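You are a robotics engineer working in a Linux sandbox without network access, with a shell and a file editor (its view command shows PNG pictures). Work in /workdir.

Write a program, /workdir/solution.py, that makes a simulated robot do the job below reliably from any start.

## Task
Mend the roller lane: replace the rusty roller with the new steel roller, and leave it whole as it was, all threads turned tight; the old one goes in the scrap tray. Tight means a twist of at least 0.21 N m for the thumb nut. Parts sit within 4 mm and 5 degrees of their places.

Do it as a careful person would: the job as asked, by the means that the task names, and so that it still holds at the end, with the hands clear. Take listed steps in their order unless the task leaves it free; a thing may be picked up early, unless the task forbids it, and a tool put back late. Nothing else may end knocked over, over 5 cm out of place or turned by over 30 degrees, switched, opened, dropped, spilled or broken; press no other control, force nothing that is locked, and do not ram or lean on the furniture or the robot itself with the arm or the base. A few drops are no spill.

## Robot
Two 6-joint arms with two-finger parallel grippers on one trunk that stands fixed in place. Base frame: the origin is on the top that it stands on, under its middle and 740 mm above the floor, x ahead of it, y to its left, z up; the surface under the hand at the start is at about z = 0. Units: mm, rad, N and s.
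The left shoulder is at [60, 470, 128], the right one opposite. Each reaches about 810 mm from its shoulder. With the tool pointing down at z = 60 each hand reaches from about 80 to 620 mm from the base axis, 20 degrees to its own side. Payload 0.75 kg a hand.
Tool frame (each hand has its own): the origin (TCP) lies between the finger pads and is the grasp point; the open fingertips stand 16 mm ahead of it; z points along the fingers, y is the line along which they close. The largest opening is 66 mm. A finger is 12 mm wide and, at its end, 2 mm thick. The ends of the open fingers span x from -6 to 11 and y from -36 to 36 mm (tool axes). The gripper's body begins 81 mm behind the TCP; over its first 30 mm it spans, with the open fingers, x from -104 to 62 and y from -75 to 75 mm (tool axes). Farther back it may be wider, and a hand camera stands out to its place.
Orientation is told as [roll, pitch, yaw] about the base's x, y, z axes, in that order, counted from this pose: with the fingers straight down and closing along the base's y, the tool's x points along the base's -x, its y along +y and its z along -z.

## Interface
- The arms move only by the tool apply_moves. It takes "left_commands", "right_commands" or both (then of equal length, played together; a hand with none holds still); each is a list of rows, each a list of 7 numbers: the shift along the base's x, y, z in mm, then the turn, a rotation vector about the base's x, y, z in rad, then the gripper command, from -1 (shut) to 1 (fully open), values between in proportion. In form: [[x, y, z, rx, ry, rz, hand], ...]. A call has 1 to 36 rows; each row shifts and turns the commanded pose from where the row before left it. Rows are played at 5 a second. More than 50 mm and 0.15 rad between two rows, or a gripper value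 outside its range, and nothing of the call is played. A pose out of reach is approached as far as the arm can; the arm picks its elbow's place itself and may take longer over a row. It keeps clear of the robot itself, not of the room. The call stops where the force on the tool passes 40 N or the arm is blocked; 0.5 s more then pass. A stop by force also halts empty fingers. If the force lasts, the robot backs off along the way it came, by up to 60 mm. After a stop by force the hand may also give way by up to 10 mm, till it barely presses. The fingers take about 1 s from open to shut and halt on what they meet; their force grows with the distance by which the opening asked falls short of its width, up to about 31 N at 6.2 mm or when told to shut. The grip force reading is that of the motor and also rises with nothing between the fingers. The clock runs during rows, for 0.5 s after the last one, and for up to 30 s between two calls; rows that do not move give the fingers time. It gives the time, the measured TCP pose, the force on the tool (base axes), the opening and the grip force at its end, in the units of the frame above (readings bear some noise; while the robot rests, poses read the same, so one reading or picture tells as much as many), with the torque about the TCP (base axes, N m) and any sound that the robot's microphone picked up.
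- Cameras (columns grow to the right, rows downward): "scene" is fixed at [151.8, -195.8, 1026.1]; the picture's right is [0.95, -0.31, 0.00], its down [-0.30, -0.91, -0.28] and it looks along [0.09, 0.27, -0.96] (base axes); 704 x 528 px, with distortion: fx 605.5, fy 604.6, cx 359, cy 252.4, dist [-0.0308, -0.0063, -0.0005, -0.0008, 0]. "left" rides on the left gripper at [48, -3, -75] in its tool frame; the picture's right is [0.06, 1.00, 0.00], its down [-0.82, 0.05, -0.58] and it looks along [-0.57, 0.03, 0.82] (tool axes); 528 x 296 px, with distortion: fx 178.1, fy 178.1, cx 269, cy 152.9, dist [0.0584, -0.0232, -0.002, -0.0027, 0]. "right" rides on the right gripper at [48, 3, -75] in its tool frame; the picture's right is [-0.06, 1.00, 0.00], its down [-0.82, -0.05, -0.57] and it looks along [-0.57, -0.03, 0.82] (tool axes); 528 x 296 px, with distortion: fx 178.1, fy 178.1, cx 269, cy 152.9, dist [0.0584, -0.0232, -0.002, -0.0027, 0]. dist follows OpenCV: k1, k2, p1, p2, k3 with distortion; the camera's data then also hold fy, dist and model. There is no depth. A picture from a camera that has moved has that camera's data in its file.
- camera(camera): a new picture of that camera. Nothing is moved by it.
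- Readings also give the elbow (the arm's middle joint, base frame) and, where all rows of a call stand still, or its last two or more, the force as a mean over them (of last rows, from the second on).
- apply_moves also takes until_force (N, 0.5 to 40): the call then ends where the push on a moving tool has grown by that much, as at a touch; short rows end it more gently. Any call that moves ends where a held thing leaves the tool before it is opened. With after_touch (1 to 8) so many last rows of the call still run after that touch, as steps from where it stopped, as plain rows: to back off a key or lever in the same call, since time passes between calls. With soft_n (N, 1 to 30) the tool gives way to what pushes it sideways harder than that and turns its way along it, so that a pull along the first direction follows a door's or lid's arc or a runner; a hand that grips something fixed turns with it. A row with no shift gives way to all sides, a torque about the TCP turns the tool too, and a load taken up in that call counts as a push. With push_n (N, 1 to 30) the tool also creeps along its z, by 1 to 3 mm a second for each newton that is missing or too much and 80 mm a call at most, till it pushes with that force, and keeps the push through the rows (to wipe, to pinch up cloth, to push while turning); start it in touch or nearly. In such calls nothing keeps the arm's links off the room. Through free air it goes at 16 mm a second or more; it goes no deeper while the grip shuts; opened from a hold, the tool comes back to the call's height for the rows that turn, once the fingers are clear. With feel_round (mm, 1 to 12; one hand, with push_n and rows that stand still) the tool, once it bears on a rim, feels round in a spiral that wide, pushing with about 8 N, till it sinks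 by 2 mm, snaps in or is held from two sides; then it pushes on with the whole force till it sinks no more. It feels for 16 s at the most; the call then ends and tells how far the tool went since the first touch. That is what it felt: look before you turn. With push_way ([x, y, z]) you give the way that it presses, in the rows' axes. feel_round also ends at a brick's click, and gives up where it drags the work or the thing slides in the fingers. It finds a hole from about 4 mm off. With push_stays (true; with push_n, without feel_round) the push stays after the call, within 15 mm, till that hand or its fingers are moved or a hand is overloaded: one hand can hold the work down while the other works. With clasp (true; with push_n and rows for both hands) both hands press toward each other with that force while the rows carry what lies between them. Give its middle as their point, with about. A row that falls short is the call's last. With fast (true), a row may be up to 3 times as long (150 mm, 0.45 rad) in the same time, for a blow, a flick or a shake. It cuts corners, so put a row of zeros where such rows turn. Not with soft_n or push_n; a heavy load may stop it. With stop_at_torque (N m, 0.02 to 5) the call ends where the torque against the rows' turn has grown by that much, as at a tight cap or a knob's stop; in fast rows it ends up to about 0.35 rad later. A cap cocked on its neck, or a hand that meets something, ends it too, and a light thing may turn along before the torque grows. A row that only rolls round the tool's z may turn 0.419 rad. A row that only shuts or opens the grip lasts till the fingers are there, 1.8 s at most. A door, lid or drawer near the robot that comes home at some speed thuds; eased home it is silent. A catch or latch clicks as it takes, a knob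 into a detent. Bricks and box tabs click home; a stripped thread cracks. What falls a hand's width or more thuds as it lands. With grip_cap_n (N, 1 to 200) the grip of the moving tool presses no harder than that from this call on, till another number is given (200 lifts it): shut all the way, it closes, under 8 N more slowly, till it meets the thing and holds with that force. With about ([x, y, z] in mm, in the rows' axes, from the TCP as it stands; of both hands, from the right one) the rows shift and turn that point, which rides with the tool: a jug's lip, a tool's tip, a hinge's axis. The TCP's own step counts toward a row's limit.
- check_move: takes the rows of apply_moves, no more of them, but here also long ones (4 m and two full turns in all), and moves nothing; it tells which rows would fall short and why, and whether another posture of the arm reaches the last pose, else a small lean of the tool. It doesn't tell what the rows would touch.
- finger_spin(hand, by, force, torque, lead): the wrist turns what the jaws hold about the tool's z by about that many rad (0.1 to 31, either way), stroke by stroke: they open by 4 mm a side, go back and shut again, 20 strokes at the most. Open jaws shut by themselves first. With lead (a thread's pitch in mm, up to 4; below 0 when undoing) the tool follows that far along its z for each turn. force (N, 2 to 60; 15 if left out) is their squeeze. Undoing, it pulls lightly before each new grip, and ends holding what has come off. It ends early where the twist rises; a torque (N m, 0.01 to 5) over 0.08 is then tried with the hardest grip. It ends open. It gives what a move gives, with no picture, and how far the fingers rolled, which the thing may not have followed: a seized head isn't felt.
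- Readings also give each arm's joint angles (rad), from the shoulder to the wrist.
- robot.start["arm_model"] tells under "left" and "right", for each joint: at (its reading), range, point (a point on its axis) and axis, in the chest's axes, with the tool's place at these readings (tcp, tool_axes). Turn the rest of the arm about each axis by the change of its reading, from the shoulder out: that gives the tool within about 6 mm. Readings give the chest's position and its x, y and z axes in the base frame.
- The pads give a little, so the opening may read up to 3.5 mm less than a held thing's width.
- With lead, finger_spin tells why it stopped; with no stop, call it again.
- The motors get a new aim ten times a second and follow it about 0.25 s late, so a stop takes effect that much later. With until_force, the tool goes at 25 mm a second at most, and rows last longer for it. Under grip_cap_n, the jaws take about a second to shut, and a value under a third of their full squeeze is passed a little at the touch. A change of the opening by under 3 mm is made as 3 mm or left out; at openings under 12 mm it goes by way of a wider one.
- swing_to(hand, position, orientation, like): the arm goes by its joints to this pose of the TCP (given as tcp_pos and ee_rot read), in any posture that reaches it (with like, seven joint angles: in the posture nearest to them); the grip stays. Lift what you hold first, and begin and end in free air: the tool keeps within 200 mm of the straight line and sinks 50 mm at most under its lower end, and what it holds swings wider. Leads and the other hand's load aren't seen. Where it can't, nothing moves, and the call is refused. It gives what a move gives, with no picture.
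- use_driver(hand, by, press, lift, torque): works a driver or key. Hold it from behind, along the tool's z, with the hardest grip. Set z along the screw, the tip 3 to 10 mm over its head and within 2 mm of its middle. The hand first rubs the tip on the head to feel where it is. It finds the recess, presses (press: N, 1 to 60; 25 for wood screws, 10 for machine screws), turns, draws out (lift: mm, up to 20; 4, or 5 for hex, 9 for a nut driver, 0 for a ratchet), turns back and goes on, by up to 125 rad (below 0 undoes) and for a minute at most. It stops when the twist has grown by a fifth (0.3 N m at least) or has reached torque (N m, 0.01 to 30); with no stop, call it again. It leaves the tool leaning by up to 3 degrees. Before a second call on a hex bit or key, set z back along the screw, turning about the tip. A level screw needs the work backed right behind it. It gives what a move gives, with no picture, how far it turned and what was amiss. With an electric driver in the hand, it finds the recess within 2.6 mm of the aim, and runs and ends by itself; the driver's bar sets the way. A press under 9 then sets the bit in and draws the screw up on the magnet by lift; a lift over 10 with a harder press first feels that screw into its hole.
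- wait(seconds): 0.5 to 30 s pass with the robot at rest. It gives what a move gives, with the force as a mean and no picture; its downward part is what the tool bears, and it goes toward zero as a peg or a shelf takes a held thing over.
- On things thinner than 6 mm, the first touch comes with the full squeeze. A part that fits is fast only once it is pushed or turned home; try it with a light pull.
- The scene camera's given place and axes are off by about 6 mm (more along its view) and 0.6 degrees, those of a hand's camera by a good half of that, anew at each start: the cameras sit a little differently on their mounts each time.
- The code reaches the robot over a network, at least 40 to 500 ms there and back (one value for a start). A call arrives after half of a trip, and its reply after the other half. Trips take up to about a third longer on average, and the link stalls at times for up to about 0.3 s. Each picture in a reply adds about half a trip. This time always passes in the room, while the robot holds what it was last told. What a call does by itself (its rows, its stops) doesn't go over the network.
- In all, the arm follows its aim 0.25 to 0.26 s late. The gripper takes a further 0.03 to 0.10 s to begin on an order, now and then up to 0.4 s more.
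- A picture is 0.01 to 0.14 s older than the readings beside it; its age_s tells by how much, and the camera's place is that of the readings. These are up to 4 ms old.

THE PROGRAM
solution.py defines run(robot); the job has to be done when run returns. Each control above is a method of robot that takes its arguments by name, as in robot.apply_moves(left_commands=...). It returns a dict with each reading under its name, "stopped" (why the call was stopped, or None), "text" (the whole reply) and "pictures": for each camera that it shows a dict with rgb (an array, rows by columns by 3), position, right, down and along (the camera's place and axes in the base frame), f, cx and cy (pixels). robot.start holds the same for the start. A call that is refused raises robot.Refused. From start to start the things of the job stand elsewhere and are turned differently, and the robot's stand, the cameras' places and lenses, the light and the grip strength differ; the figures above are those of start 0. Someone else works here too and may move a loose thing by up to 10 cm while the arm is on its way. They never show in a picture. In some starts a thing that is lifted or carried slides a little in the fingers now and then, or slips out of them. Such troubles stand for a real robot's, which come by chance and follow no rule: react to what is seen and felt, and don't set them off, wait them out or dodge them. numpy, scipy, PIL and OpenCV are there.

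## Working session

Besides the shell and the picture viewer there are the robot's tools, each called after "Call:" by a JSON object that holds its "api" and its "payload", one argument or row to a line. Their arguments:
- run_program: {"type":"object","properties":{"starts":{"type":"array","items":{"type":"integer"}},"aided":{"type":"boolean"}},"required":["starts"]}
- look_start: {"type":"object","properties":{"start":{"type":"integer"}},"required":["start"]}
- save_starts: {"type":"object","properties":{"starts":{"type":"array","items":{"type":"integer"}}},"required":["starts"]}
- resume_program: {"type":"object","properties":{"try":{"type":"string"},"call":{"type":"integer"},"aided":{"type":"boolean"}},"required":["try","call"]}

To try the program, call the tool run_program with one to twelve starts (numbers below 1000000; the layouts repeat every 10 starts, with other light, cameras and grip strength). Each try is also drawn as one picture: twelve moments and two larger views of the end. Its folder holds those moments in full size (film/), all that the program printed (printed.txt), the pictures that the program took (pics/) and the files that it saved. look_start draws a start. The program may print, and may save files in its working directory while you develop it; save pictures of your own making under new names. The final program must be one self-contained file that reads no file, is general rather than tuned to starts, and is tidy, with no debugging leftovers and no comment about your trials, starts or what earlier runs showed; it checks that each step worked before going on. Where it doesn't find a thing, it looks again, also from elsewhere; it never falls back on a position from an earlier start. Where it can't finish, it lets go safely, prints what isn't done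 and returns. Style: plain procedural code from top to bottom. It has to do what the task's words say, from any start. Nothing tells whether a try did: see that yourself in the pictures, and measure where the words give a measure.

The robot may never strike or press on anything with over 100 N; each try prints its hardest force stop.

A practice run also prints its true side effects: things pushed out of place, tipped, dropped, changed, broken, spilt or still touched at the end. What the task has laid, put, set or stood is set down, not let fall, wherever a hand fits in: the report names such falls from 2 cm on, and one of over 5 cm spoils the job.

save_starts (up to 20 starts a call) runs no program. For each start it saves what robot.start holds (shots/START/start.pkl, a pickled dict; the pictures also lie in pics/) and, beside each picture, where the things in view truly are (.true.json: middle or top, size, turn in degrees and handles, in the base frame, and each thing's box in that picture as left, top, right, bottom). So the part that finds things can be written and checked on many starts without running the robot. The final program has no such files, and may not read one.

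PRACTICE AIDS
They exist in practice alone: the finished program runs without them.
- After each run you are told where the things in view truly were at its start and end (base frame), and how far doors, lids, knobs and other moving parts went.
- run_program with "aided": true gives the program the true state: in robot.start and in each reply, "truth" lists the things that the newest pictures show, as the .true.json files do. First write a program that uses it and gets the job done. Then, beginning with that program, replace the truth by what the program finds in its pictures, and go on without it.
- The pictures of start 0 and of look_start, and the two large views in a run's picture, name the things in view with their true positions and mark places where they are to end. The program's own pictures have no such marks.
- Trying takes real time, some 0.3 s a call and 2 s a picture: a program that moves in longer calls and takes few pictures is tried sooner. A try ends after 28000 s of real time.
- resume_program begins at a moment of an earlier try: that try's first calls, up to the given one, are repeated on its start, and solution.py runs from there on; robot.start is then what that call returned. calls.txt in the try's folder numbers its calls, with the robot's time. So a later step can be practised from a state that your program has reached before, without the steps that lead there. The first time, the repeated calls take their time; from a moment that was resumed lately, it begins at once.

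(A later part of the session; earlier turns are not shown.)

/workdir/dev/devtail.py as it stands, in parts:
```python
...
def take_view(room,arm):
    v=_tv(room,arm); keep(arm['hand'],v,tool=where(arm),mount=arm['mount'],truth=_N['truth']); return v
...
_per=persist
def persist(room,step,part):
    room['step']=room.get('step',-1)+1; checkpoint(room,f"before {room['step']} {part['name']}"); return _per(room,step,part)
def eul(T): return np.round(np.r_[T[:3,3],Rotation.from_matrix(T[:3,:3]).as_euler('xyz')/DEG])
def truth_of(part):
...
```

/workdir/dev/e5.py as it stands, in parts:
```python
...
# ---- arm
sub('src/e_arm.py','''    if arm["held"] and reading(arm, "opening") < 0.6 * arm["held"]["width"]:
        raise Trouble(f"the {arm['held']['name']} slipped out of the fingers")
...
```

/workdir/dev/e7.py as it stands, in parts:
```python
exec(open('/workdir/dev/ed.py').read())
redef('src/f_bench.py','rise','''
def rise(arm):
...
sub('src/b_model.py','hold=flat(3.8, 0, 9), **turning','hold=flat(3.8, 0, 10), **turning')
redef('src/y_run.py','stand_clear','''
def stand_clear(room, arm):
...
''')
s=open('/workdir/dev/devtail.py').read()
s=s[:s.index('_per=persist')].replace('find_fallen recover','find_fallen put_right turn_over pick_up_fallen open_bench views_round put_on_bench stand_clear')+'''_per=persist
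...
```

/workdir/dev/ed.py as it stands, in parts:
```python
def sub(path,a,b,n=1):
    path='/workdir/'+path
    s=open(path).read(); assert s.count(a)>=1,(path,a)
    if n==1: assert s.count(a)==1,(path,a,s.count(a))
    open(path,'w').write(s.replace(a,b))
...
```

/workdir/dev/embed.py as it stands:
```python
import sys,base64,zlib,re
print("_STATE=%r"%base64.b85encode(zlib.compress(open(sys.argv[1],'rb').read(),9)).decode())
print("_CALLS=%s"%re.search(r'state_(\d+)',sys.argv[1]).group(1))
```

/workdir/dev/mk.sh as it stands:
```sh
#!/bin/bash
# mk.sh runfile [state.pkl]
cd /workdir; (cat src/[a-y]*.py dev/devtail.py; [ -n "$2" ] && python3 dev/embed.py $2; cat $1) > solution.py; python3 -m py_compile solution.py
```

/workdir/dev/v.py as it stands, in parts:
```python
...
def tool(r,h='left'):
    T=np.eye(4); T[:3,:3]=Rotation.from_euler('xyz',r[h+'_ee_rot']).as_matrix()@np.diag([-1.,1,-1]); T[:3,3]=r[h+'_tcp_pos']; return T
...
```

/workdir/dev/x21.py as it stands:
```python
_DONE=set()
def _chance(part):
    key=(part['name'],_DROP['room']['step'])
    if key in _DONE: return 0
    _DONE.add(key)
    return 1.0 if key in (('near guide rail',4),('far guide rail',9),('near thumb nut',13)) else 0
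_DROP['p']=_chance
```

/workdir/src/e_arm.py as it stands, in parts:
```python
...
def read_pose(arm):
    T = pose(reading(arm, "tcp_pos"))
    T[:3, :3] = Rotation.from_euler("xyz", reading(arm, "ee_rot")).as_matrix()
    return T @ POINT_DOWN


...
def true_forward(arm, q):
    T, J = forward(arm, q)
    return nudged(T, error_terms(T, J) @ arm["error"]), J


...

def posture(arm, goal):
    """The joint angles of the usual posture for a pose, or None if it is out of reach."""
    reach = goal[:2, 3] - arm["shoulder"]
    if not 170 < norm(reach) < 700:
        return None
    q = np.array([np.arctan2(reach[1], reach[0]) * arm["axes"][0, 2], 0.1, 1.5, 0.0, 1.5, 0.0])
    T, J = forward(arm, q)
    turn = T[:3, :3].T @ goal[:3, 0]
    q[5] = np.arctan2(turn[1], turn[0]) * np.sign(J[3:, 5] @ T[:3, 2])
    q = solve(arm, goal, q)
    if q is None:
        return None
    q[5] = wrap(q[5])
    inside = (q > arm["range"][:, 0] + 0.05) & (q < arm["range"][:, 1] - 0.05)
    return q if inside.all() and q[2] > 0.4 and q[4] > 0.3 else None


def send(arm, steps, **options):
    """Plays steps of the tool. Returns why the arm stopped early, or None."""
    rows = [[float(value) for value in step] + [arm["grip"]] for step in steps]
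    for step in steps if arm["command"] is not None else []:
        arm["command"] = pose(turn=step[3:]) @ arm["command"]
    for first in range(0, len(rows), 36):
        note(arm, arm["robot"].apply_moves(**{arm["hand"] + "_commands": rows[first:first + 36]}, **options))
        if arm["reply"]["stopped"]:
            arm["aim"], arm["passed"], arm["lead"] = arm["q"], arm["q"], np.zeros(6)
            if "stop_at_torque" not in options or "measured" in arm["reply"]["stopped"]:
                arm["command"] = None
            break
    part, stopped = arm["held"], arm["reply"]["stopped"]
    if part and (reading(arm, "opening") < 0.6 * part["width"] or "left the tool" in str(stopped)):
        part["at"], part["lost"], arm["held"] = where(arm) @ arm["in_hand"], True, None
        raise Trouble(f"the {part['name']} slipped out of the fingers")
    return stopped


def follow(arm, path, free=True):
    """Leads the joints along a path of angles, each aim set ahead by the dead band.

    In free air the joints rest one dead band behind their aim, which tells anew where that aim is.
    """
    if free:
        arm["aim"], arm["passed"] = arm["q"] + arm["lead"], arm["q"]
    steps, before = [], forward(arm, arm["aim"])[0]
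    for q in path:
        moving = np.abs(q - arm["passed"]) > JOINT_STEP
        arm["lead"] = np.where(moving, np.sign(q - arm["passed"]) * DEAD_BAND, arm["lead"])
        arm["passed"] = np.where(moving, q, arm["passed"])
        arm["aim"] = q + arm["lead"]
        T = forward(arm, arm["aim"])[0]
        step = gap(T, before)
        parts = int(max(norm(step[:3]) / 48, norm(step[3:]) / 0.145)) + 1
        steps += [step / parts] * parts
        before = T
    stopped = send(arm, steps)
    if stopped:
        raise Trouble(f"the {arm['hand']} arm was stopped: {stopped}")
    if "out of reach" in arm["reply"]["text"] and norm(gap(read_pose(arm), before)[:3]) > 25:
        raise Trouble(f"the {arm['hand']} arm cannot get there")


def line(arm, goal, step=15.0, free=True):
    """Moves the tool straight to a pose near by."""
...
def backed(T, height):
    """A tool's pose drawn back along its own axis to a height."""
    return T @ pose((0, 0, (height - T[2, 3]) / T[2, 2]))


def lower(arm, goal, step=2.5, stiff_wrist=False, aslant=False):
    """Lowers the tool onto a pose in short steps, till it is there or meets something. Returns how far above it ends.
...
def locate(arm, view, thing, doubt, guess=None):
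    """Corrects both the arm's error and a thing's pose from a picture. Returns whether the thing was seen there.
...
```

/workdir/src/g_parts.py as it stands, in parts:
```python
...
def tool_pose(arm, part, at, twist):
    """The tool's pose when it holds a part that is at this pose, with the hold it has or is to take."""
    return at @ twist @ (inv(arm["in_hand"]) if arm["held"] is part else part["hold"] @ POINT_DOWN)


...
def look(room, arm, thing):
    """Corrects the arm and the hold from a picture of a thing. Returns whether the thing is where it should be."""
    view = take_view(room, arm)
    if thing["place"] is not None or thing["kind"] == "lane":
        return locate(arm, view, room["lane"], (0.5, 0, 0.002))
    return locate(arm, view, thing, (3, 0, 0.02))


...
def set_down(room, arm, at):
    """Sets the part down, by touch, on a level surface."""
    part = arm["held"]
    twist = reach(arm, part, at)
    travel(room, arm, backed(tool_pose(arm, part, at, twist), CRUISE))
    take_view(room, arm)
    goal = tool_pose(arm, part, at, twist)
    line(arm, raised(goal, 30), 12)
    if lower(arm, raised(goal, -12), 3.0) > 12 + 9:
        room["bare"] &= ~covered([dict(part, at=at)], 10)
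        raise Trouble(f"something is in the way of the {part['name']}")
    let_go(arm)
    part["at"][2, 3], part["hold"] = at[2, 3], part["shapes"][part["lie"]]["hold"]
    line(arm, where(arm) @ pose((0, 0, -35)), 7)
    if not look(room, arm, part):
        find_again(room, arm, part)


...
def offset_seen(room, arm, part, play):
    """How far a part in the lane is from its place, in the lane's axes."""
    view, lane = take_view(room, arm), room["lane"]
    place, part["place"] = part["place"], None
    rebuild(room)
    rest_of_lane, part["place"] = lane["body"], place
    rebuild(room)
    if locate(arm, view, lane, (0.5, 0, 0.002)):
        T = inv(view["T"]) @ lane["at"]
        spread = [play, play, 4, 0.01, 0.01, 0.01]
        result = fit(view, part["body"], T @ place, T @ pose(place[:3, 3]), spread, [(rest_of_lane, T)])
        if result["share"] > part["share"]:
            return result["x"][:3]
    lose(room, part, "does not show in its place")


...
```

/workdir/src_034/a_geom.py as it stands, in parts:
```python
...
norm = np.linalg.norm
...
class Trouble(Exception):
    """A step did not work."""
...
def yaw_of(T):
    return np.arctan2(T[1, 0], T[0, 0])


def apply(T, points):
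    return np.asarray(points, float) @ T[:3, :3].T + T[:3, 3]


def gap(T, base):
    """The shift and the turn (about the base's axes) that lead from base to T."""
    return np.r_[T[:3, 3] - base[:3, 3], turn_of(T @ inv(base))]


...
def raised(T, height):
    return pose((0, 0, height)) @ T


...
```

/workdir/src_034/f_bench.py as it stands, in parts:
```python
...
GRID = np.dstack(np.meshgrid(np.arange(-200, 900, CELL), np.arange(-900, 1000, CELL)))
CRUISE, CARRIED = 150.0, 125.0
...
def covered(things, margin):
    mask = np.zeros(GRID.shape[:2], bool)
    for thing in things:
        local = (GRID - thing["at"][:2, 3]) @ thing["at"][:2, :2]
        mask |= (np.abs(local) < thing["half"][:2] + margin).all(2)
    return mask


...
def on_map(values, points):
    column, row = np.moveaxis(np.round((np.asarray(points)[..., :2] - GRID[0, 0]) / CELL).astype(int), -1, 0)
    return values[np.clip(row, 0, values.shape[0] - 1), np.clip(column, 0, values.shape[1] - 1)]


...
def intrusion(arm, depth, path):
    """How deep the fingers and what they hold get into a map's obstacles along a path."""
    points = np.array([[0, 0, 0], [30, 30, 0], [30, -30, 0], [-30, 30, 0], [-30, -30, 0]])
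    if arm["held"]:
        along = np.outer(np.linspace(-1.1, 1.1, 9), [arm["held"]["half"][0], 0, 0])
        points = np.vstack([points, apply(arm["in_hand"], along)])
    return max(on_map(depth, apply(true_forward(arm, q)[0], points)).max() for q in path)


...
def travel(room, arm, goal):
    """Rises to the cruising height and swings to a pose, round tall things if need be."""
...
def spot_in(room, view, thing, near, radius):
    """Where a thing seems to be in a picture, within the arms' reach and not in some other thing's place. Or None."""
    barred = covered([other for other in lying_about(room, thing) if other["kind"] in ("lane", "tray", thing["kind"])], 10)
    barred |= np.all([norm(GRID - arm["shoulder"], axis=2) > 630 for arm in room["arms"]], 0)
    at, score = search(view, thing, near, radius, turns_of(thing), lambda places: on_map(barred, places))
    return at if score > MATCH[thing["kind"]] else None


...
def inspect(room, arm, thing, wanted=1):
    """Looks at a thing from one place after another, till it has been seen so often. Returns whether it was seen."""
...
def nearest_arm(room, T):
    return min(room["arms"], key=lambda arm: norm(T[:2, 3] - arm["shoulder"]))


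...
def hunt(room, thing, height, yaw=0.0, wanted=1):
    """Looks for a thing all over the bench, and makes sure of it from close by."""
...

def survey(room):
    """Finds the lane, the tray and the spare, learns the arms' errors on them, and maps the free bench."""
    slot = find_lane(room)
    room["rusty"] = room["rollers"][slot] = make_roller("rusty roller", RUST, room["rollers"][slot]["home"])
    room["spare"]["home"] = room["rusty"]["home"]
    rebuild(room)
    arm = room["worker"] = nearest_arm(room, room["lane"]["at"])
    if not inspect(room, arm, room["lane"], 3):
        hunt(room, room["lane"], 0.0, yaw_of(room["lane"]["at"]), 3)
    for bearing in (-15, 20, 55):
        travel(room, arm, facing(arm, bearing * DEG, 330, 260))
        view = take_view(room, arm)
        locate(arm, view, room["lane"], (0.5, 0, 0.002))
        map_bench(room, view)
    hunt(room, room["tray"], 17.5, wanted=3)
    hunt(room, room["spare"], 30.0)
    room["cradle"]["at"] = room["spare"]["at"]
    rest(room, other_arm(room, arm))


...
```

View /workdir/dev/z.png

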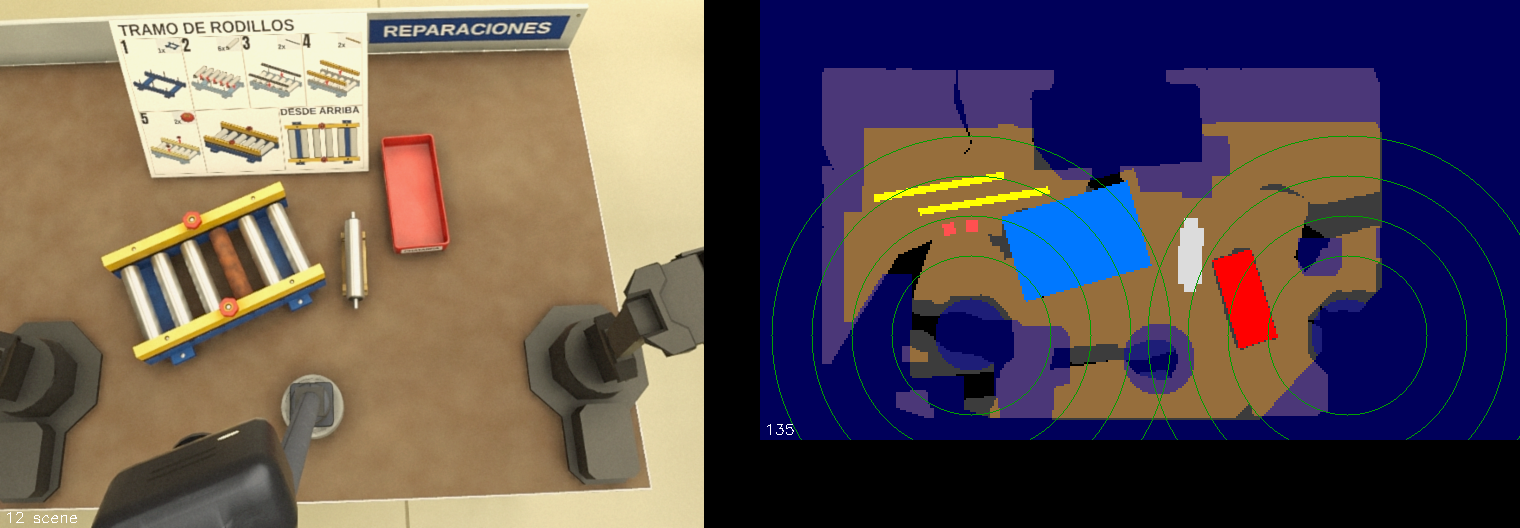

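```bash
cd /workdir && grep -h "set_down \(left\|right\)" runs/033_*/log.txt runs/034_*/log.txt runs/040_*/log.txt | sed 's/.*set_down //; s/\[c.*//' | tr -d '[]' | awk '{ if ($2<130 || ($2*$2+$3*$3<200*200)) print }' | sort | uniq -c | sort -k3 -n | head -60; grep -h " locate " runs/033_*/log.txt runs/034_*/log.txt runs/040_*/log.txt | sed 's/.* at \[//; s/\].*//' | awk '{ x=$1>0?$1:0; m=$1<0?-$1:0; d=sqrt(x*x+$2*$2)-m; if (d<165) print int(d), $0 }' | sort -n | head -30
```

```text
      2 left -90. 130.  13. -90. 
      6 left -90. 160.  13. -90. 
      2 left -50.  170.    8.2   0.  
      1 left -20.  200.    8.2   0.  
      1 left  -10.  200.    6. -120. 
      1 left -10. 210.  13. 130. 
      1 left   0. 210.   6. -70. 
      1 left   10.  200.   13. -130. 
      1 left   20.  200.   13. -130. 
      1 left  20.  180.    8.2   0.  
      1 left  20. 200.   6. -60. 
      1 left  40.  160.    8.2   0.  
      1 left  50.  180.    8.2   0.  
      1 left  60.  180.    8.2   0.  
      1 left  70.  200.    8.2   0.  
      2 left  70.  180.    8.2   0.  
      5 left  80.  190.    8.2   0.  
      1 left  90.  190.    8.2   0.  
      1 left  90.  200.    8.2   0.  
      2 left  90.  170.    8.2   0.  
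      1 left 100.  190.    8.2   0.  
      1 left 110.  150.    8.2   0.  
      1 left 110.  190.    8.2   0.  
      1 left 110. 160.   6.  90. 
      1 left 110. 160.   6. -90. 
      1 left 120. 180.   6.  80. 
      1 left 120. 190.  13.  80. 
      1 left  140.   10.   16. -100. 
      1 left 140.  140.    8.2   0.  
      1 left 150.  50.  16. -60. 
      1 left 150.  60.  16. -60. 
      1 left 150.  70.  16. -70. 
      1 left 150.  70.  16. -80. 
      1 left  160. -110.   16.   30. 
      1 left 160. -90.  16.  50. 
      1 right 160. -80.  16.  10. 
      1 right 160. -90.  16.  10. 
      1 left  170.  -90.   16. -120. 
      1 left 170.  -60.    8.2   0.  
      1 left 170. -70.  16.  30. 
      1 left 170. -80.  16.  40. 
      1 right 170. -60.  16.  10. 
      1 left 180.   0.  16.   0. 
      1 left 180.  10.  16. -10. 
      1 left 180.  10.  16. -20. 
      1 left 180.  20.  16.   0. 
      1 left 180.  30.  16. -10. 
      1 left 180.  30.  16. -20. 
      1 left 180.  30.  16. -40. 
      1 left 180. -10.  16. -60. 
      1 right 180.  20.  16.   0. 
      1 right 180. -20.  16.  80. 
      1 right 180. -30.  16.  70. 
      1 right 180. -30.  16. -50. 
      1 right 180. -40.  16.  50. 
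      1 right 180. -50.  16.  10. 
      2 left 180.  30.  16.   0. 
      3 left 180.  30.  16. -50. 
      3 left 180.  30.  16. -90. 
      6 right 180. -30.  16.  20. 
76  48.8 -58.7 199.3  23.9
104 -77.  181.   45.9 159.5
108  65.7  86.9 200.2 -21.4
109  95.5  53.7 199.  -18.1
110  66.4  88.3 200.4 -20.9
118 112.  -38.6 193.8  43. 
119  -49.7  169.3  154.8 -109.8
119  -52.5  172.4   19.9 -110.6
121  -51.2  173.1   57.  -110.8
122  24.3 119.7 199.6 -26. 
123 117.3  38.4 191.9   9.3
127  81.9  97.8 198.6 -25.4
130 124.6  37.9 191.   19.4
131   71.1 -111.1  200.2   19.1
132 127.3  36.3 193.2  29.4
133   65.1 -116.2  202.5   19.7
134   63.2 -118.8  201.8   19.7
134   71.4 -113.9  201.6   19.3
138 134.1 -36.  191.1 -49.6
138 138.5  10.   62.   77.6
139 138.5  12.4  30.1  78.6
141  140.9   10.    55.8 -101.3
143 142.5  13.  150.   78.2
147 143.5 -34.8 192.4 -80.3
154 151.2 -33.4 192.8 -80.2
155 132.6  81.4 148.2 100.1
155 152.9  30.7 193.5  -0.8
156 149.5  46.9 145.2 -61. 
156 155.3 -17.9 192.4  -9.4
157 148.7  52.5  57.8 -60.3
```

```bash
cd /workdir && cp -r src src_040 && cat > dev/e8.py <<'EOF'
exec(open('/workdir/dev/ed.py').read())
sub('src/e_arm.py','''def posture(arm, goal):
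    """The joint angles of the usual posture for a pose, or None if it is out of reach."""
    reach = goal[:2, 3] - arm["shoulder"]
    if not 170 < norm(reach) < 700:
''','''def by_trunk(places):
    """Whether places are too close to the trunk for a hand, or lie behind it."""
    x, y = places[..., 0], places[..., 1]
    return np.hypot(np.maximum(x, 0), y) < 115 + np.maximum(-x, 0)


def posture(arm, goal):
    """The joint angles of the usual posture for a pose, or None if it is out of reach."""
    reach = goal[:2, 3] - arm["shoulder"]
    if not 170 < norm(reach) < 700 or by_trunk(goal[:2, 3]):
''')
sub('src/e_arm.py','''                arm["command"] = None
            break
''','''                arm["command"] = None
            break
        if fell_short(arm):
            arm["command"] = None
            break
''')
sub('src/e_arm.py','''def send(arm, steps, **options):''','''def fell_short(arm):
    return "out of reach" in arm["reply"]["text"]


def send(arm, steps, **options):''')
sub('src/e_arm.py','''    if "out of reach" in arm["reply"]["text"] and norm(gap(read_pose(arm), before)[:3]) > 25:
        raise''','''    if fell_short(arm) and norm(gap(read_pose(arm), before)[:3]) > 25:
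        way_back = path[:norm(np.array(path) - arm["q"], axis=1).argmin()][::-1]
        if way_back:
            follow(arm, way_back)
        raise''')
sub('src/e_arm.py','''    In free air the joints rest one dead band behind their aim, which tells anew where that aim is.
''','''    In free air the joints rest one dead band behind their aim, which tells anew where that aim is.
    An arm that cannot get to the path's end goes back the way it came.
''')
sub('src/f_bench.py','''    return max(on_map(depth, apply(true_forward(arm, q)[0], points)).max() for q in path)
''','''    tools = [true_forward(arm, q)[0] for q in path]
    return max(on_map(depth, apply(tool, points)).max() + 200 * by_trunk(tool[:2, 3]) for tool in tools)
''')
sub('src/f_bench.py','''    """How deep the fingers and what they hold get into a map's obstacles along a path."""''','''    """How deep the fingers and what they hold get into a map's obstacles along a path. The trunk counts most."""''')
sub('src/f_bench.py','''> 630 for arm in room["arms"]], 0)
''','''> 630 for arm in room["arms"]], 0) | by_trunk(GRID)
''')
sub('src/f_bench.py','''def survey(room):''','''def survey(room, lane):''')
sub('src/f_bench.py','''    arm = room["worker"] = nearest_arm(room, room["lane"]["at"])
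    if not inspect(room, arm, room["lane"], 3):
        hunt(room, room["lane"], 0.0, yaw_of(room["lane"]["at"]), 3)
''','''    arm = room["worker"] = nearest_arm(room, lane["at"])
    if not inspect(room, arm, lane, 3):
        hunt(room, lane, 0.0, yaw_of(lane["at"]), 3)
''')
sub('src/f_bench.py','''        locate(arm, view, room["lane"], (0.5, 0, 0.002))
        map_bench''','''        locate(arm, view, lane, (0.5, 0, 0.002))
        map_bench''')
sub('src/y_run.py','''        survey(room)
''','''        persist(room, survey, room["lane"])
''')
sub('src/g_parts.py','''    """Sets the part down, by touch, on a level surface."""
    part = arm["held"]
    twist = reach(arm, part, at)
    travel(room, arm, backed(tool_pose(arm, part, at, twist), CRUISE))
    take_view(room, arm)
    goal = tool_pose(arm, part, at, twist)
    line(arm, raised(goal, 30), 12)
    if lower(arm, raised(goal, -12), 3.0) > 12 + 9:
        room["bare"] &= ~covered([dict(part, at=at)], 10)
        raise Trouble(f"something is in the way of the {part['name']}")
''','''    """Sets the part down, by touch, on a level surface. A place that it cannot be brought to no longer counts as free."""
    part = arm["held"]
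    try:
        twist = reach(arm, part, at)
        travel(room, arm, backed(tool_pose(arm, part, at, twist), CRUISE))
        take_view(room, arm)
        goal = tool_pose(arm, part, at, twist)
        line(arm, raised(goal, 30), 12)
        if lower(arm, raised(goal, -12), 3.0) > 12 + 9:
            raise Trouble(f"something is in the way of the {part['name']}")
    except Trouble:
        if arm["held"]:
            room["bare"] &= ~covered([dict(part, at=at)], 10)
        raise
''')
sub('dev/devtail.py','''def persist(room,step,part):
''','''def persist(room,step,part):
    if part is room['lane']: return _per(room,step,part)
''')
EOF
python3 dev/e8.py && cat src/a_geom.py src/b_model.py && grep -n "posture(" src/*.py
```

```text
"""Mends the roller lane: takes off both thumb nuts, guide rails and keeper bars, puts the rusty roller in the
scrap tray and the new one in its slots, refits the bars and turns the nuts tight.

Things are found by fitting simple models of them to the pictures. The same fits correct the arms' readings.
"""
from itertools import product

import cv2
import numpy as np
from scipy.ndimage import map_coordinates
from scipy.spatial.transform import Rotation

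inv = np.linalg.inv
norm = np.linalg.norm
DEG = np.pi / 180


class Trouble(Exception):
    """A step did not work."""


# ---------------------------------------------------------------- poses (4 x 4, mm)

def pose(xyz=(0, 0, 0), turn=(0, 0, 0)):
    T = np.eye(4)
    T[:3, :3] = cv2.Rodrigues(np.array(turn, float))[0]
    T[:3, 3] = xyz
    return T


def flat(x, y, z, yaw=0.0):
    return pose((x, y, z), (0, 0, yaw))


def turn_of(T):
    return Rotation.from_matrix(T[:3, :3]).as_rotvec()


def yaw_of(T):
    return np.arctan2(T[1, 0], T[0, 0])


def apply(T, points):
    return np.asarray(points, float) @ T[:3, :3].T + T[:3, 3]


def gap(T, base):
    """The shift and the turn (about the base's axes) that lead from base to T."""
    return np.r_[T[:3, 3] - base[:3, 3], turn_of(T @ inv(base))]


def nudged(T, step):
    """T shifted and turned about its own origin by a gap."""
    out = pose(turn=step[3:]) @ T
    out[:3, 3] = T[:3, 3] + step[:3]
    return out


def raised(T, height):
    return pose((0, 0, height)) @ T


def levelled(T):
    return flat(*T[:3, 3], yaw_of(T))


def wrap(angle, period=2 * np.pi):
    return (angle + period / 2) % period - period / 2


def ramp(x, low, high):
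    return np.clip((x - low) / (high - low), 0, 1)


# ---------------------------------------------------------------- the things, in mm
# The lane's frame: x along the bars, y along the rollers, z up from the bench.
# A part's frame: in its middle, x along its length, z up.

BENCH, BLUE, YELLOW, RED, RUST, STEEL, GREY, HOLE, BEYOND = range(9)

SIDE_Y, PIN_X = 85.5, 110.0
SLOTS = 55.0 * (np.arange(6) - 2.5)
AXLE_Z, SIDE_TOP, PIN_TOP, STUD_TOP = 45.0, 50.0, 85.0, 102.0
PITCH = 1.25


def box(centre, size, stuff):
    return None, np.array(centre, float), np.array(size, float) / 2, stuff


def rod(axis, centre, diameter, length, stuff):
    half = np.full(3, diameter / 2)
    half[axis] = length / 2
    return axis, np.array(centre, float), half, stuff


def make_body(solids):
    """A body is a list of boxes and rods, with points along their sharp edges."""
    points, tangents = [], []
    for axis, centre, half, _ in solids:
        for k in range(3) if axis is None else [axis]:
            along, u, v = np.roll(np.eye(3), -k, 0)
            if axis is None:
                steps = np.arange(0.5 - half[k], half[k], 1.0)
                for a, b in ((-1, -1), (-1, 1), (1, -1), (1, 1)):
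                    points.append(centre + half * (a * u + b * v) + np.outer(steps, along))
                    tangents.append(np.tile(along, (len(steps), 1)))
            else:
                angles = np.linspace(0, 2 * np.pi, max(24, int(6 * half[k - 1])), endpoint=False)[:, None]
                for end in (-1, 1):
                    points.append(centre + half * (end * along + np.cos(angles) * u + np.sin(angles) * v))
                    tangents.append(np.cos(angles) * v - np.sin(angles) * u)
    return {"solids": solids, "points": np.vstack(points), "tangents": np.vstack(tangents)}


def placed(solids, T):
    """The solids at a pose that is turned by quarter turns only."""
    swap = np.round(np.abs(T[:3, :3]))
    return [(axis if axis is None else int(swap[:, axis].argmax()), apply(T, centre), swap @ half, stuff)
            for axis, centre, half, stuff in solids]


def frame_solids():
    solids = [box((x, 0, 9.5), (36, 221, 19), BLUE) for x in (-PIN_X, PIN_X)]
    teeth = np.r_[-164, np.c_[SLOTS - 5.8, SLOTS + 5.8].ravel(), 164].reshape(-1, 2)
    for y in (-SIDE_Y, SIDE_Y):
        solids.append(box((0, y, 29.5), (328, 18, 23), BLUE))
        solids += [box(((a + b) / 2, y, 45.5), (b - a, 18, 9), BLUE) for a, b in teeth]
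        solids.append(rod(2, (0, y, STUD_TOP - 7.5), 8, 14, STEEL))
        solids += [rod(2, (x, y, PIN_TOP - 4), 6, 6, STEEL) for x in (-PIN_X, PIN_X)]
    return solids


def tray_solids():
    sides = [box((0, y, 0), (230, 3, 35), RED) for y in (-48.5, 48.5)]
    ends = [box((x, 0, 0), (3, 100, 35), RED) for x in (-113.5, 113.5)]
    return sides + ends + [box((0, 0, -16), (230, 100, 3), RED)]


def roller_solids(stuff):
    return [rod(0, (0, 0, 0), 32, 143.5, stuff), rod(0, (0, 0, 0), 8, 184, STEEL)]


def bar_solids(height, stuff):
    holes = [rod(2, (x, 0, 0), size, height + 0.1, HOLE) for x, size in ((-PIN_X, 7), (0, 9.6), (PIN_X, 7))]
    return [box((0, 0, 0), (330, 18, height), stuff)] + holes


def nut_solids():
    return [rod(2, (0, 0, 3), 30, 10, RED), rod(2, (0, 0, 0.05), 15.5, 16.1, YELLOW), rod(2, (0, 0, 0.05), 9.2, 16.2, HOLE)]


def shape(solids, turn=(0, 0, 0), **facts):
    """One of the ways in which a thing can lie. hold is the grasp point, and width what the fingers span there.

    A toppled part is gripped with the tool leaning by lean, and turned by tip to bring it onto its next face.
    """
    body = make_body(placed(solids, pose(turn=turn)))
    return {"body": body, "half": np.abs(body["points"]).max(0), **facts}


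def make_thing(name, shapes, **facts):
    """at is the thing's pose in the room, and place its pose in the lane's frame while it sits there.

    lie tells which of its shapes it has now. It has fallen if no hand has laid it there; if lost, it was last seen there.
    """
    shapes = [dict(each, lie=lie) for lie, each in enumerate(shapes)]
    return {"name": name, "shapes": shapes, **shapes[0], "at": None, "place": None, "home": None, "spot": None,
            "lost": False, "fallen": False, "share": 0.45, **facts}


def make_roller(name, stuff, home=None):
    shapes = [shape(roller_solids(stuff), kind="roller", width=32, hold=flat(2, 0, 8))]
    return make_thing(name, shapes, stuff=stuff, gap=12, home=home, place=home, share=0.3 if stuff == STEEL else 0.4)


def make_bar(name, height, stuff, home):
    solids = bar_solids(height, stuff)
    shapes = [shape(solids, kind="bar", width=18, hold=flat(3.8, 0, 9.5 if height > 20 else 12.5)),
              shape(solids, (np.pi / 2, 0, 0), kind="bar", width=height, hold=flat(3.8, 0, 9.5),
                    lean=0.0, tip=min(np.arctan2(height, 18) + 7 * DEG, 54 * DEG))]
    return make_thing(name, shapes, stuff=stuff, gap=16, home=home, place=home)


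def make_nut(name, home):
    """On its rim, a nut is handled like a short bar."""
    turning = {"width": 30, "lean": 37 * DEG, "tip": 90 * DEG}
    shapes = [shape(nut_solids(), kind="nut", width=30, hold=flat(0, 0, 11.5)),
              shape(nut_solids(), (0, np.pi / 2, 0), kind="bar", hold=flat(3.8, 0, 10), **turning),
              shape(nut_solids(), (0, np.pi, 0), kind="nut", hold=flat(3.8, 0, 10.5), **turning)]
    return make_thing(name, shapes, stuff=RED, gap=12, home=home, place=home)
src/e_arm.py:106:def posture(arm, goal):
src/f_bench.py:110:    inner = posture(arm, flat(*(arm["shoulder"] + 290 * out / norm(out)), max(T[2, 3], 190)) @ POINT_DOWN)
src/f_bench.py:122:    first, last = arm["q"], posture(arm, goal)
src/f_bench.py:156:        if posture(arm, T) is not None:
src/f_bench.py:345:        start = posture(arm, backed(tool_pose(arm, part, source, reach(arm, part, source)), CRUISE))
src/f_bench.py:365:            path = route(arm, start, posture(arm, backed(tools[0], CRUISE)))
src/g_parts.py:18:            postures = [posture(arm, T), posture(arm, backed(T, CRUISE + 10))]
```

```bash
cd /workdir && awk 'length>125' src/*.py; dev/mk.sh dev/x21.py
```

```text
(no output)
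```

Call:
{"api": "run_program", "payload": {
  "starts": [134,135,140,141,142,143]
}}

```text
start 134: the program ran to its end; ended at 1079 s after 579 calls; force stops 0; side effects: none; picture: runs/041_start134/film.png
truly, at the start (base frame, mm): roller lane frame middle [232.0, 165.0, 51.0], turned -66.0 degrees; steel roller middle [176.0, 290.0, 45.0], turned -66.0 degrees; steel roller middle [198.0, 240.0, 45.0], turned -66.0 degrees; steel roller middle [220.0, 190.0, 45.0], turned -66.0 degrees; steel roller middle [255.0, -76.0, 30.0], turned -90.0 degrees; steel roller middle [265.0, 89.0, 45.0], turned -66.0 degrees; steel roller middle [287.0, 39.0, 45.0], turned -66.0 degrees; keeper bar middle [153.0, 130.0, 56.0], turned -66.0 degrees; guide rail middle [153.0, 130.0, 75.0], turned -66.0 degrees; keeper bar middle [310.0, 199.0, 56.0], turned -66.0 degrees; guide rail middle [310.0, 199.0, 75.0], turned -66.0 degrees; thumb nut middle [153.0, 130.0, 96.0], turned -66.0 degrees; thumb nut middle [310.0, 199.0, 96.0], turned -66.0 degrees; rusty roller middle [243.0, 139.0, 45.0], turned -66.0 degrees; scrap tray top [389.0, -192.0, 4.0], turned -86.0 degrees; roller lane leaflet middle [541.0, 102.0, 133.0], turned -90.0 degrees
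truly, at the end (base frame, mm): roller lane frame middle [232.0, 165.0, 51.0], turned -66.0 degrees; steel roller middle [176.0, 290.0, 45.0], turned -66.0 degrees; steel roller middle [198.0, 239.0, 45.0], turned -66.0 degrees; steel roller middle [221.0, 189.0, 45.0], turned -66.0 degrees; steel roller middle [255.0, -76.0, 30.0], turned -90.0 degrees; steel roller middle [265.0, 89.0, 45.0], turned -66.0 degrees; steel roller middle [287.0, 38.0, 45.0], turned -66.0 degrees; keeper bar middle [34.0, 186.0, 6.0], turned -60.0 degrees; guide rail middle [417.0, 640.0, 13.0], turned 59.0 degrees; keeper bar middle [438.0, 556.0, 6.0], turned -121.0 degrees; guide rail middle [457.0, 457.0, 13.0], turned -121.0 degrees; thumb nut middle [355.0, 655.0, 8.0], turned -166.0 degrees; thumb nut middle [508.0, 414.0, 8.0], turned 126.0 degrees; rusty roller middle [180.0, -202.0, 16.0], turned 40.0 degrees; scrap tray top [389.0, -192.0, 4.0], turned -86.0 degrees
Trouble: the near guide rail slipped out of the fingers.
Trouble: the scrap tray cannot be found.
Giving up: 'NoneType' object is not subscriptable.
Not done: scrap the rusty roller, refit the new roller, refit the far keeper bar, refit the far guide rail, refit the near keeper bar, refit the near guide rail, screw on the far thumb nut, screw on the near thumb nut.

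start 135: the program ran to its end; ended at 820 s after 577 calls; force stops 0; side effects: none; picture: runs/041_start135/film.png
truly, at the start (base frame, mm): roller lane frame middle [295.0, 213.0, 51.0], turned -74.0 degrees; steel roller middle [257.0, 345.0, 45.0], turned -74.0 degrees; steel roller middle [272.0, 292.0, 45.0], turned -74.0 degrees; steel roller middle [288.0, 240.0, 45.0], turned -74.0 degrees; steel roller middle [255.0, -76.0, 30.0], turned -90.0 degrees; steel roller middle [318.0, 134.0, 45.0], turned -74.0 degrees; steel roller middle [333.0, 81.0, 45.0], turned -74.0 degrees; keeper bar middle [213.0, 190.0, 56.0], turned -74.0 degrees; guide rail middle [213.0, 190.0, 75.0], turned -74.0 degrees; keeper bar middle [377.0, 237.0, 56.0], turned -74.0 degrees; guide rail middle [377.0, 237.0, 75.0], turned -74.0 degrees; thumb nut middle [213.0, 190.0, 96.0], turned -74.0 degrees; thumb nut middle [377.0, 237.0, 96.0], turned -74.0 degrees; rusty roller middle [303.0, 187.0, 45.0], turned -74.0 degrees; scrap tray top [146.0, -214.0, 4.0], turned -73.0 degrees; scrap tray middle [146.0, -214.0, 18.0], turned -73.0 degrees
truly, at the end (base frame, mm): roller lane frame middle [295.0, 213.0, 51.0], turned -74.0 degrees; steel roller middle [257.0, 346.0, 45.0], turned -74.0 degrees; steel roller middle [272.0, 293.0, 45.0], turned -74.0 degrees; steel roller middle [287.0, 240.0, 45.0], turned -74.0 degrees; steel roller middle [255.0, -76.0, 30.0], turned -90.0 degrees; steel roller middle [318.0, 134.0, 45.0], turned -74.0 degrees; steel roller middle [333.0, 82.0, 45.0], turned -74.0 degrees; keeper bar middle [470.0, 658.0, 6.0], turned -70.0 degrees; guide rail middle [441.0, 582.0, 13.0], turned -70.0 degrees; keeper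 bar middle [397.0, 554.0, 6.0], turned -70.0 degrees; guide rail middle [372.0, 465.0, 13.0], turned -70.0 degrees; thumb nut middle [289.0, 718.0, 8.0], turned 128.0 degrees; thumb nut middle [499.0, 379.0, 8.0], turned 100.0 degrees; rusty roller middle [432.0, -326.0, 16.0], turned 142.0 degrees; scrap tray top [146.0, -214.0, 4.0], turned -73.0 degrees
Trouble: the near guide rail slipped out of the fingers.
Trouble: the scrap tray cannot be found.
Giving up: 'NoneType' object is not subscriptable.
Not done: scrap the rusty roller, refit the new roller, refit the far keeper bar, refit the far guide rail, refit the near keeper bar, refit the near guide rail, screw on the far thumb nut, screw on the near thumb nut.

start 140: the program ran to its end; ended at 2249 s after 1627 calls; force stops 0; side effects: none; picture: runs/041_start140/film.png
truly, at the start (base frame, mm): roller lane frame middle [199.0, 149.0, 51.0], turned -91.0 degrees; steel roller middle [203.0, 286.0, 45.0], turned -91.0 degrees; steel roller middle [201.0, 231.0, 45.0], turned -91.0 degrees; steel roller middle [200.0, 176.0, 45.0], turned -91.0 degrees; steel roller middle [355.0, -76.0, 30.0], turned -90.0 degrees; steel roller middle [197.0, 66.0, 45.0], turned -91.0 degrees; steel roller middle [196.0, 11.0, 45.0], turned -91.0 degrees; keeper bar middle [114.0, 151.0, 56.0], turned -91.0 degrees; guide rail middle [114.0, 151.0, 75.0], turned -91.0 degrees; keeper bar middle [285.0, 146.0, 56.0], turned -91.0 degrees; guide rail middle [285.0, 146.0, 75.0], turned -91.0 degrees; thumb nut middle [114.0, 151.0, 96.0], turned -91.0 degrees; thumb nut middle [285.0, 146.0, 96.0], turned -91.0 degrees; rusty roller middle [198.0, 121.0, 45.0], turned -91.0 degrees; scrap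 tray top [351.0, -203.0, 4.0], turned -105.0 degrees; scrap tray middle [351.0, -203.0, 18.0], turned -105.0 degrees
truly, at the end (base frame, mm): roller lane frame middle [199.0, 149.0, 51.0], turned -91.0 degrees; steel roller middle [203.0, 285.0, 45.0], turned -91.0 degrees; steel roller middle [201.0, 230.0, 45.0], turned -91.0 degrees; steel roller middle [200.0, 176.0, 45.0], turned -91.0 degrees; steel roller middle [199.0, 121.0, 45.0], turned -92.0 degrees; steel roller middle [196.0, 67.0, 45.0], turned -91.0 degrees; steel roller middle [196.0, 11.0, 45.0], turned -91.0 degrees; keeper bar middle [114.0, 151.0, 56.0], turned -92.0 degrees; guide rail middle [114.0, 150.0, 75.0], turned -92.0 degrees; keeper bar middle [285.0, 146.0, 56.0], turned -91.0 degrees; guide rail middle [284.0, 146.0, 75.0], turned -92.0 degrees; thumb nut middle [162.0, 39.0, 34.0], turned 167.0 degrees; thumb nut middle [285.0, 146.0, 96.0], turned 3.0 degrees; rusty roller middle [348.0, -203.0, 20.0], turned -105.0 degrees; scrap tray top [351.0, -203.0, 4.0], turned -105.0 degrees
Trouble: the near guide rail slipped out of the fingers.
Trouble: the far guide rail slipped out of the fingers.
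Trouble: the near thumb nut slipped out of the fingers.
Trouble: the near thumb nut cannot be seen from close by.
Trouble: the near thumb nut leaves the fingers no room.
Trouble: the near thumb nut leaves the fingers no room.
Trouble: the near thumb nut cannot be seen from close by.
Trouble: the near thumb nut leaves the fingers no room.
Trouble: the near thumb nut cannot be seen from close by.
Giving up: it did not work in seven attempts.
Not done: screw on the near thumb nut.

start 141: the program ran to its end; ended at 1748 s after 1215 calls; force stops 0; side effects: none; picture: runs/041_start141/film.png
truly, at the start (base frame, mm): roller lane frame middle [297.0, 263.0, 51.0], turned -111.0 degrees; steel roller middle [346.0, 392.0, 45.0], turned -111.0 degrees; steel roller middle [327.0, 340.0, 45.0], turned -111.0 degrees; steel roller middle [307.0, 289.0, 45.0], turned -111.0 degrees; steel roller middle [355.0, -76.0, 30.0], turned -90.0 degrees; steel roller middle [268.0, 186.0, 45.0], turned -111.0 degrees; steel roller middle [248.0, 135.0, 45.0], turned -111.0 degrees; keeper bar middle [217.0, 294.0, 56.0], turned -111.0 degrees; guide rail middle [217.0, 294.0, 75.0], turned -111.0 degrees; keeper bar middle [377.0, 233.0, 56.0], turned -111.0 degrees; guide rail middle [377.0, 233.0, 75.0], turned -111.0 degrees; thumb nut middle [217.0, 294.0, 96.0], turned -111.0 degrees; thumb nut middle [377.0, 233.0, 96.0], turned -111.0 degrees; rusty roller middle [287.0, 238.0, 45.0], turned -111.0 degrees; scrap tray top [412.0, -179.0, 4.0], turned -83.0 degrees; scrap tray middle [412.0, -179.0, 18.0], turned -83.0 degrees
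truly, at the end (base frame, mm): roller lane frame middle [297.0, 263.0, 51.0], turned -111.0 degrees; steel roller middle [346.0, 391.0, 45.0], turned -111.0 degrees; steel roller middle [327.0, 340.0, 45.0], turned -111.0 degrees; steel roller middle [307.0, 288.0, 45.0], turned -111.0 degrees; steel roller middle [289.0, 237.0, 45.0], turned -111.0 degrees; steel roller middle [267.0, 186.0, 45.0], turned -111.0 degrees; steel roller middle [248.0, 134.0, 45.0], turned -111.0 degrees; keeper bar middle [218.0, 293.0, 56.0], turned -111.0 degrees; guide rail middle [218.0, 293.0, 75.0], turned -111.0 degrees; keeper bar middle [377.0, 233.0, 56.0], turned -111.0 degrees; guide rail middle [377.0, 231.0, 75.0], turned -111.0 degrees; thumb nut middle [217.0, 294.0, 96.0], turned -1.0 degrees; thumb nut middle [377.0, 232.0, 96.0], turned 20.0 degrees; rusty roller middle [412.0, -179.0, 20.0], turned -83.0 degrees; scrap tray top [412.0, -179.0, 4.0], turned -83.0 degrees
Trouble: the near guide rail slipped out of the fingers.
Trouble: the far guide rail slipped out of the fingers.
Trouble: the near thumb nut slipped out of the fingers.
The lane is mended, and the rusty roller is in the scrap tray.

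start 142: the program ran to its end; ended at 2829 s after 1684 calls; force stops 0; side effects: none; picture: runs/041_start142/film.png
truly, at the start (base frame, mm): roller lane frame middle [335.0, 227.0, 51.0], turned -95.0 degrees; steel roller middle [347.0, 364.0, 45.0], turned -95.0 degrees; steel roller middle [342.0, 309.0, 45.0], turned -95.0 degrees; steel roller middle [338.0, 254.0, 45.0], turned -95.0 degrees; steel roller middle [355.0, -76.0, 30.0], turned -90.0 degrees; steel roller middle [328.0, 145.0, 45.0], turned -95.0 degrees; steel roller middle [323.0, 90.0, 45.0], turned -95.0 degrees; keeper bar middle [250.0, 234.0, 56.0], turned -95.0 degrees; guide rail middle [250.0, 234.0, 75.0], turned -95.0 degrees; keeper bar middle [420.0, 219.0, 56.0], turned -95.0 degrees; guide rail middle [420.0, 219.0, 75.0], turned -95.0 degrees; thumb nut middle [250.0, 234.0, 96.0], turned -95.0 degrees; thumb nut middle [420.0, 219.0, 96.0], turned -95.0 degrees; rusty roller middle [333.0, 200.0, 45.0], turned -95.0 degrees; scrap tray top [467.0, -214.0, 4.0], turned -96.0 degrees; scrap tray middle [467.0, -214.0, 18.0], turned -96.0 degrees
truly, at the end (base frame, mm): roller lane frame middle [335.0, 227.0, 51.0], turned -95.0 degrees; steel roller middle [347.0, 364.0, 45.0], turned -95.0 degrees; steel roller middle [342.0, 308.0, 45.0], turned -95.0 degrees; steel roller middle [338.0, 254.0, 45.0], turned -95.0 degrees; steel roller middle [334.0, 199.0, 45.0], turned -95.0 degrees; steel roller middle [328.0, 144.0, 45.0], turned -95.0 degrees; steel roller middle [323.0, 89.0, 45.0], turned -95.0 degrees; keeper bar middle [250.0, 233.0, 56.0], turned -95.0 degrees; guide rail middle [251.0, 234.0, 75.0], turned -95.0 degrees;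 keeper bar middle [421.0, 220.0, 56.0], turned -95.0 degrees; guide rail middle [421.0, 219.0, 75.0], turned -95.0 degrees; thumb nut middle [250.0, 234.0, 96.0], turned -13.0 degrees; thumb nut middle [420.0, 219.0, 96.0], turned -125.0 degrees; rusty roller middle [468.0, -215.0, 20.0], turned -97.0 degrees; scrap tray top [467.0, -214.0, 4.0], turned -96.0 degrees
Trouble: the near guide rail slipped out of the fingers.
Trouble: the far guide rail slipped out of the fingers.
Trouble: the near thumb nut slipped out of the fingers.
The lane is mended, and the rusty roller is in the scrap tray.

start 143: the program ran to its end; ended at 1649 s after 1190 calls; force stops 0; side effects: none; picture: runs/041_start143/film.png
truly, at the start (base frame, mm): roller lane frame middle [275.0, 218.0, 51.0], turned -77.0 degrees; steel roller middle [245.0, 352.0, 45.0], turned -77.0 degrees; steel roller middle [257.0, 298.0, 45.0], turned -77.0 degrees; steel roller middle [269.0, 245.0, 45.0], turned -77.0 degrees; steel roller middle [255.0, -76.0, 30.0], turned -90.0 degrees; steel roller middle [294.0, 138.0, 45.0], turned -77.0 degrees; steel roller middle [306.0, 84.0, 45.0], turned -77.0 degrees; keeper bar middle [192.0, 199.0, 56.0], turned -77.0 degrees; guide rail middle [192.0, 199.0, 75.0], turned -77.0 degrees; keeper bar middle [359.0, 237.0, 56.0], turned -77.0 degrees; guide rail middle [359.0, 237.0, 75.0], turned -77.0 degrees; thumb nut middle [192.0, 199.0, 96.0], turned -77.0 degrees; thumb nut middle [359.0, 237.0, 96.0], turned -77.0 degrees; rusty roller middle [281.0, 191.0, 45.0], turned -77.0 degrees; scrap tray top [223.0, -178.0, 4.0], turned -95.0 degrees; scrap tray middle [223.0, -178.0, 18.0], turned -95.0 degrees
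truly, at the end (base frame, mm): roller lane frame middle [275.0, 218.0, 51.0], turned -77.0 degrees; steel roller middle [245.0, 351.0, 45.0], turned -77.0 degrees; steel roller middle [257.0, 298.0, 45.0], turned -77.0 degrees; steel roller middle [269.0, 244.0, 45.0], turned -77.0 degrees; steel roller middle [282.0, 191.0, 45.0], turned -77.0 degrees; steel roller middle [294.0, 137.0, 45.0], turned -77.0 degrees; steel roller middle [306.0, 83.0, 45.0], turned -77.0 degrees; keeper bar middle [193.0, 200.0, 56.0], turned -77.0 degrees; guide rail middle [193.0, 198.0, 75.0], turned -77.0 degrees; keeper bar middle [360.0, 236.0, 56.0], turned -77.0 degrees; guide rail middle [360.0, 237.0, 75.0], turned -77.0 degrees; thumb nut middle [192.0, 199.0, 96.0], turned 52.0 degrees; thumb nut middle [359.0, 237.0, 96.0], turned 52.0 degrees; rusty roller middle [223.0, -177.0, 20.0], turned -95.0 degrees; scrap tray top [223.0, -177.0, 4.0], turned -95.0 degrees
Trouble: the near guide rail slipped out of the fingers.
Trouble: the far guide rail slipped out of the fingers.
Trouble: the near thumb nut slipped out of the fingers.
Trouble: the near thumb nut cannot be seen from close by.
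The lane is mended, and the rusty roller is in the scrap tray.
```

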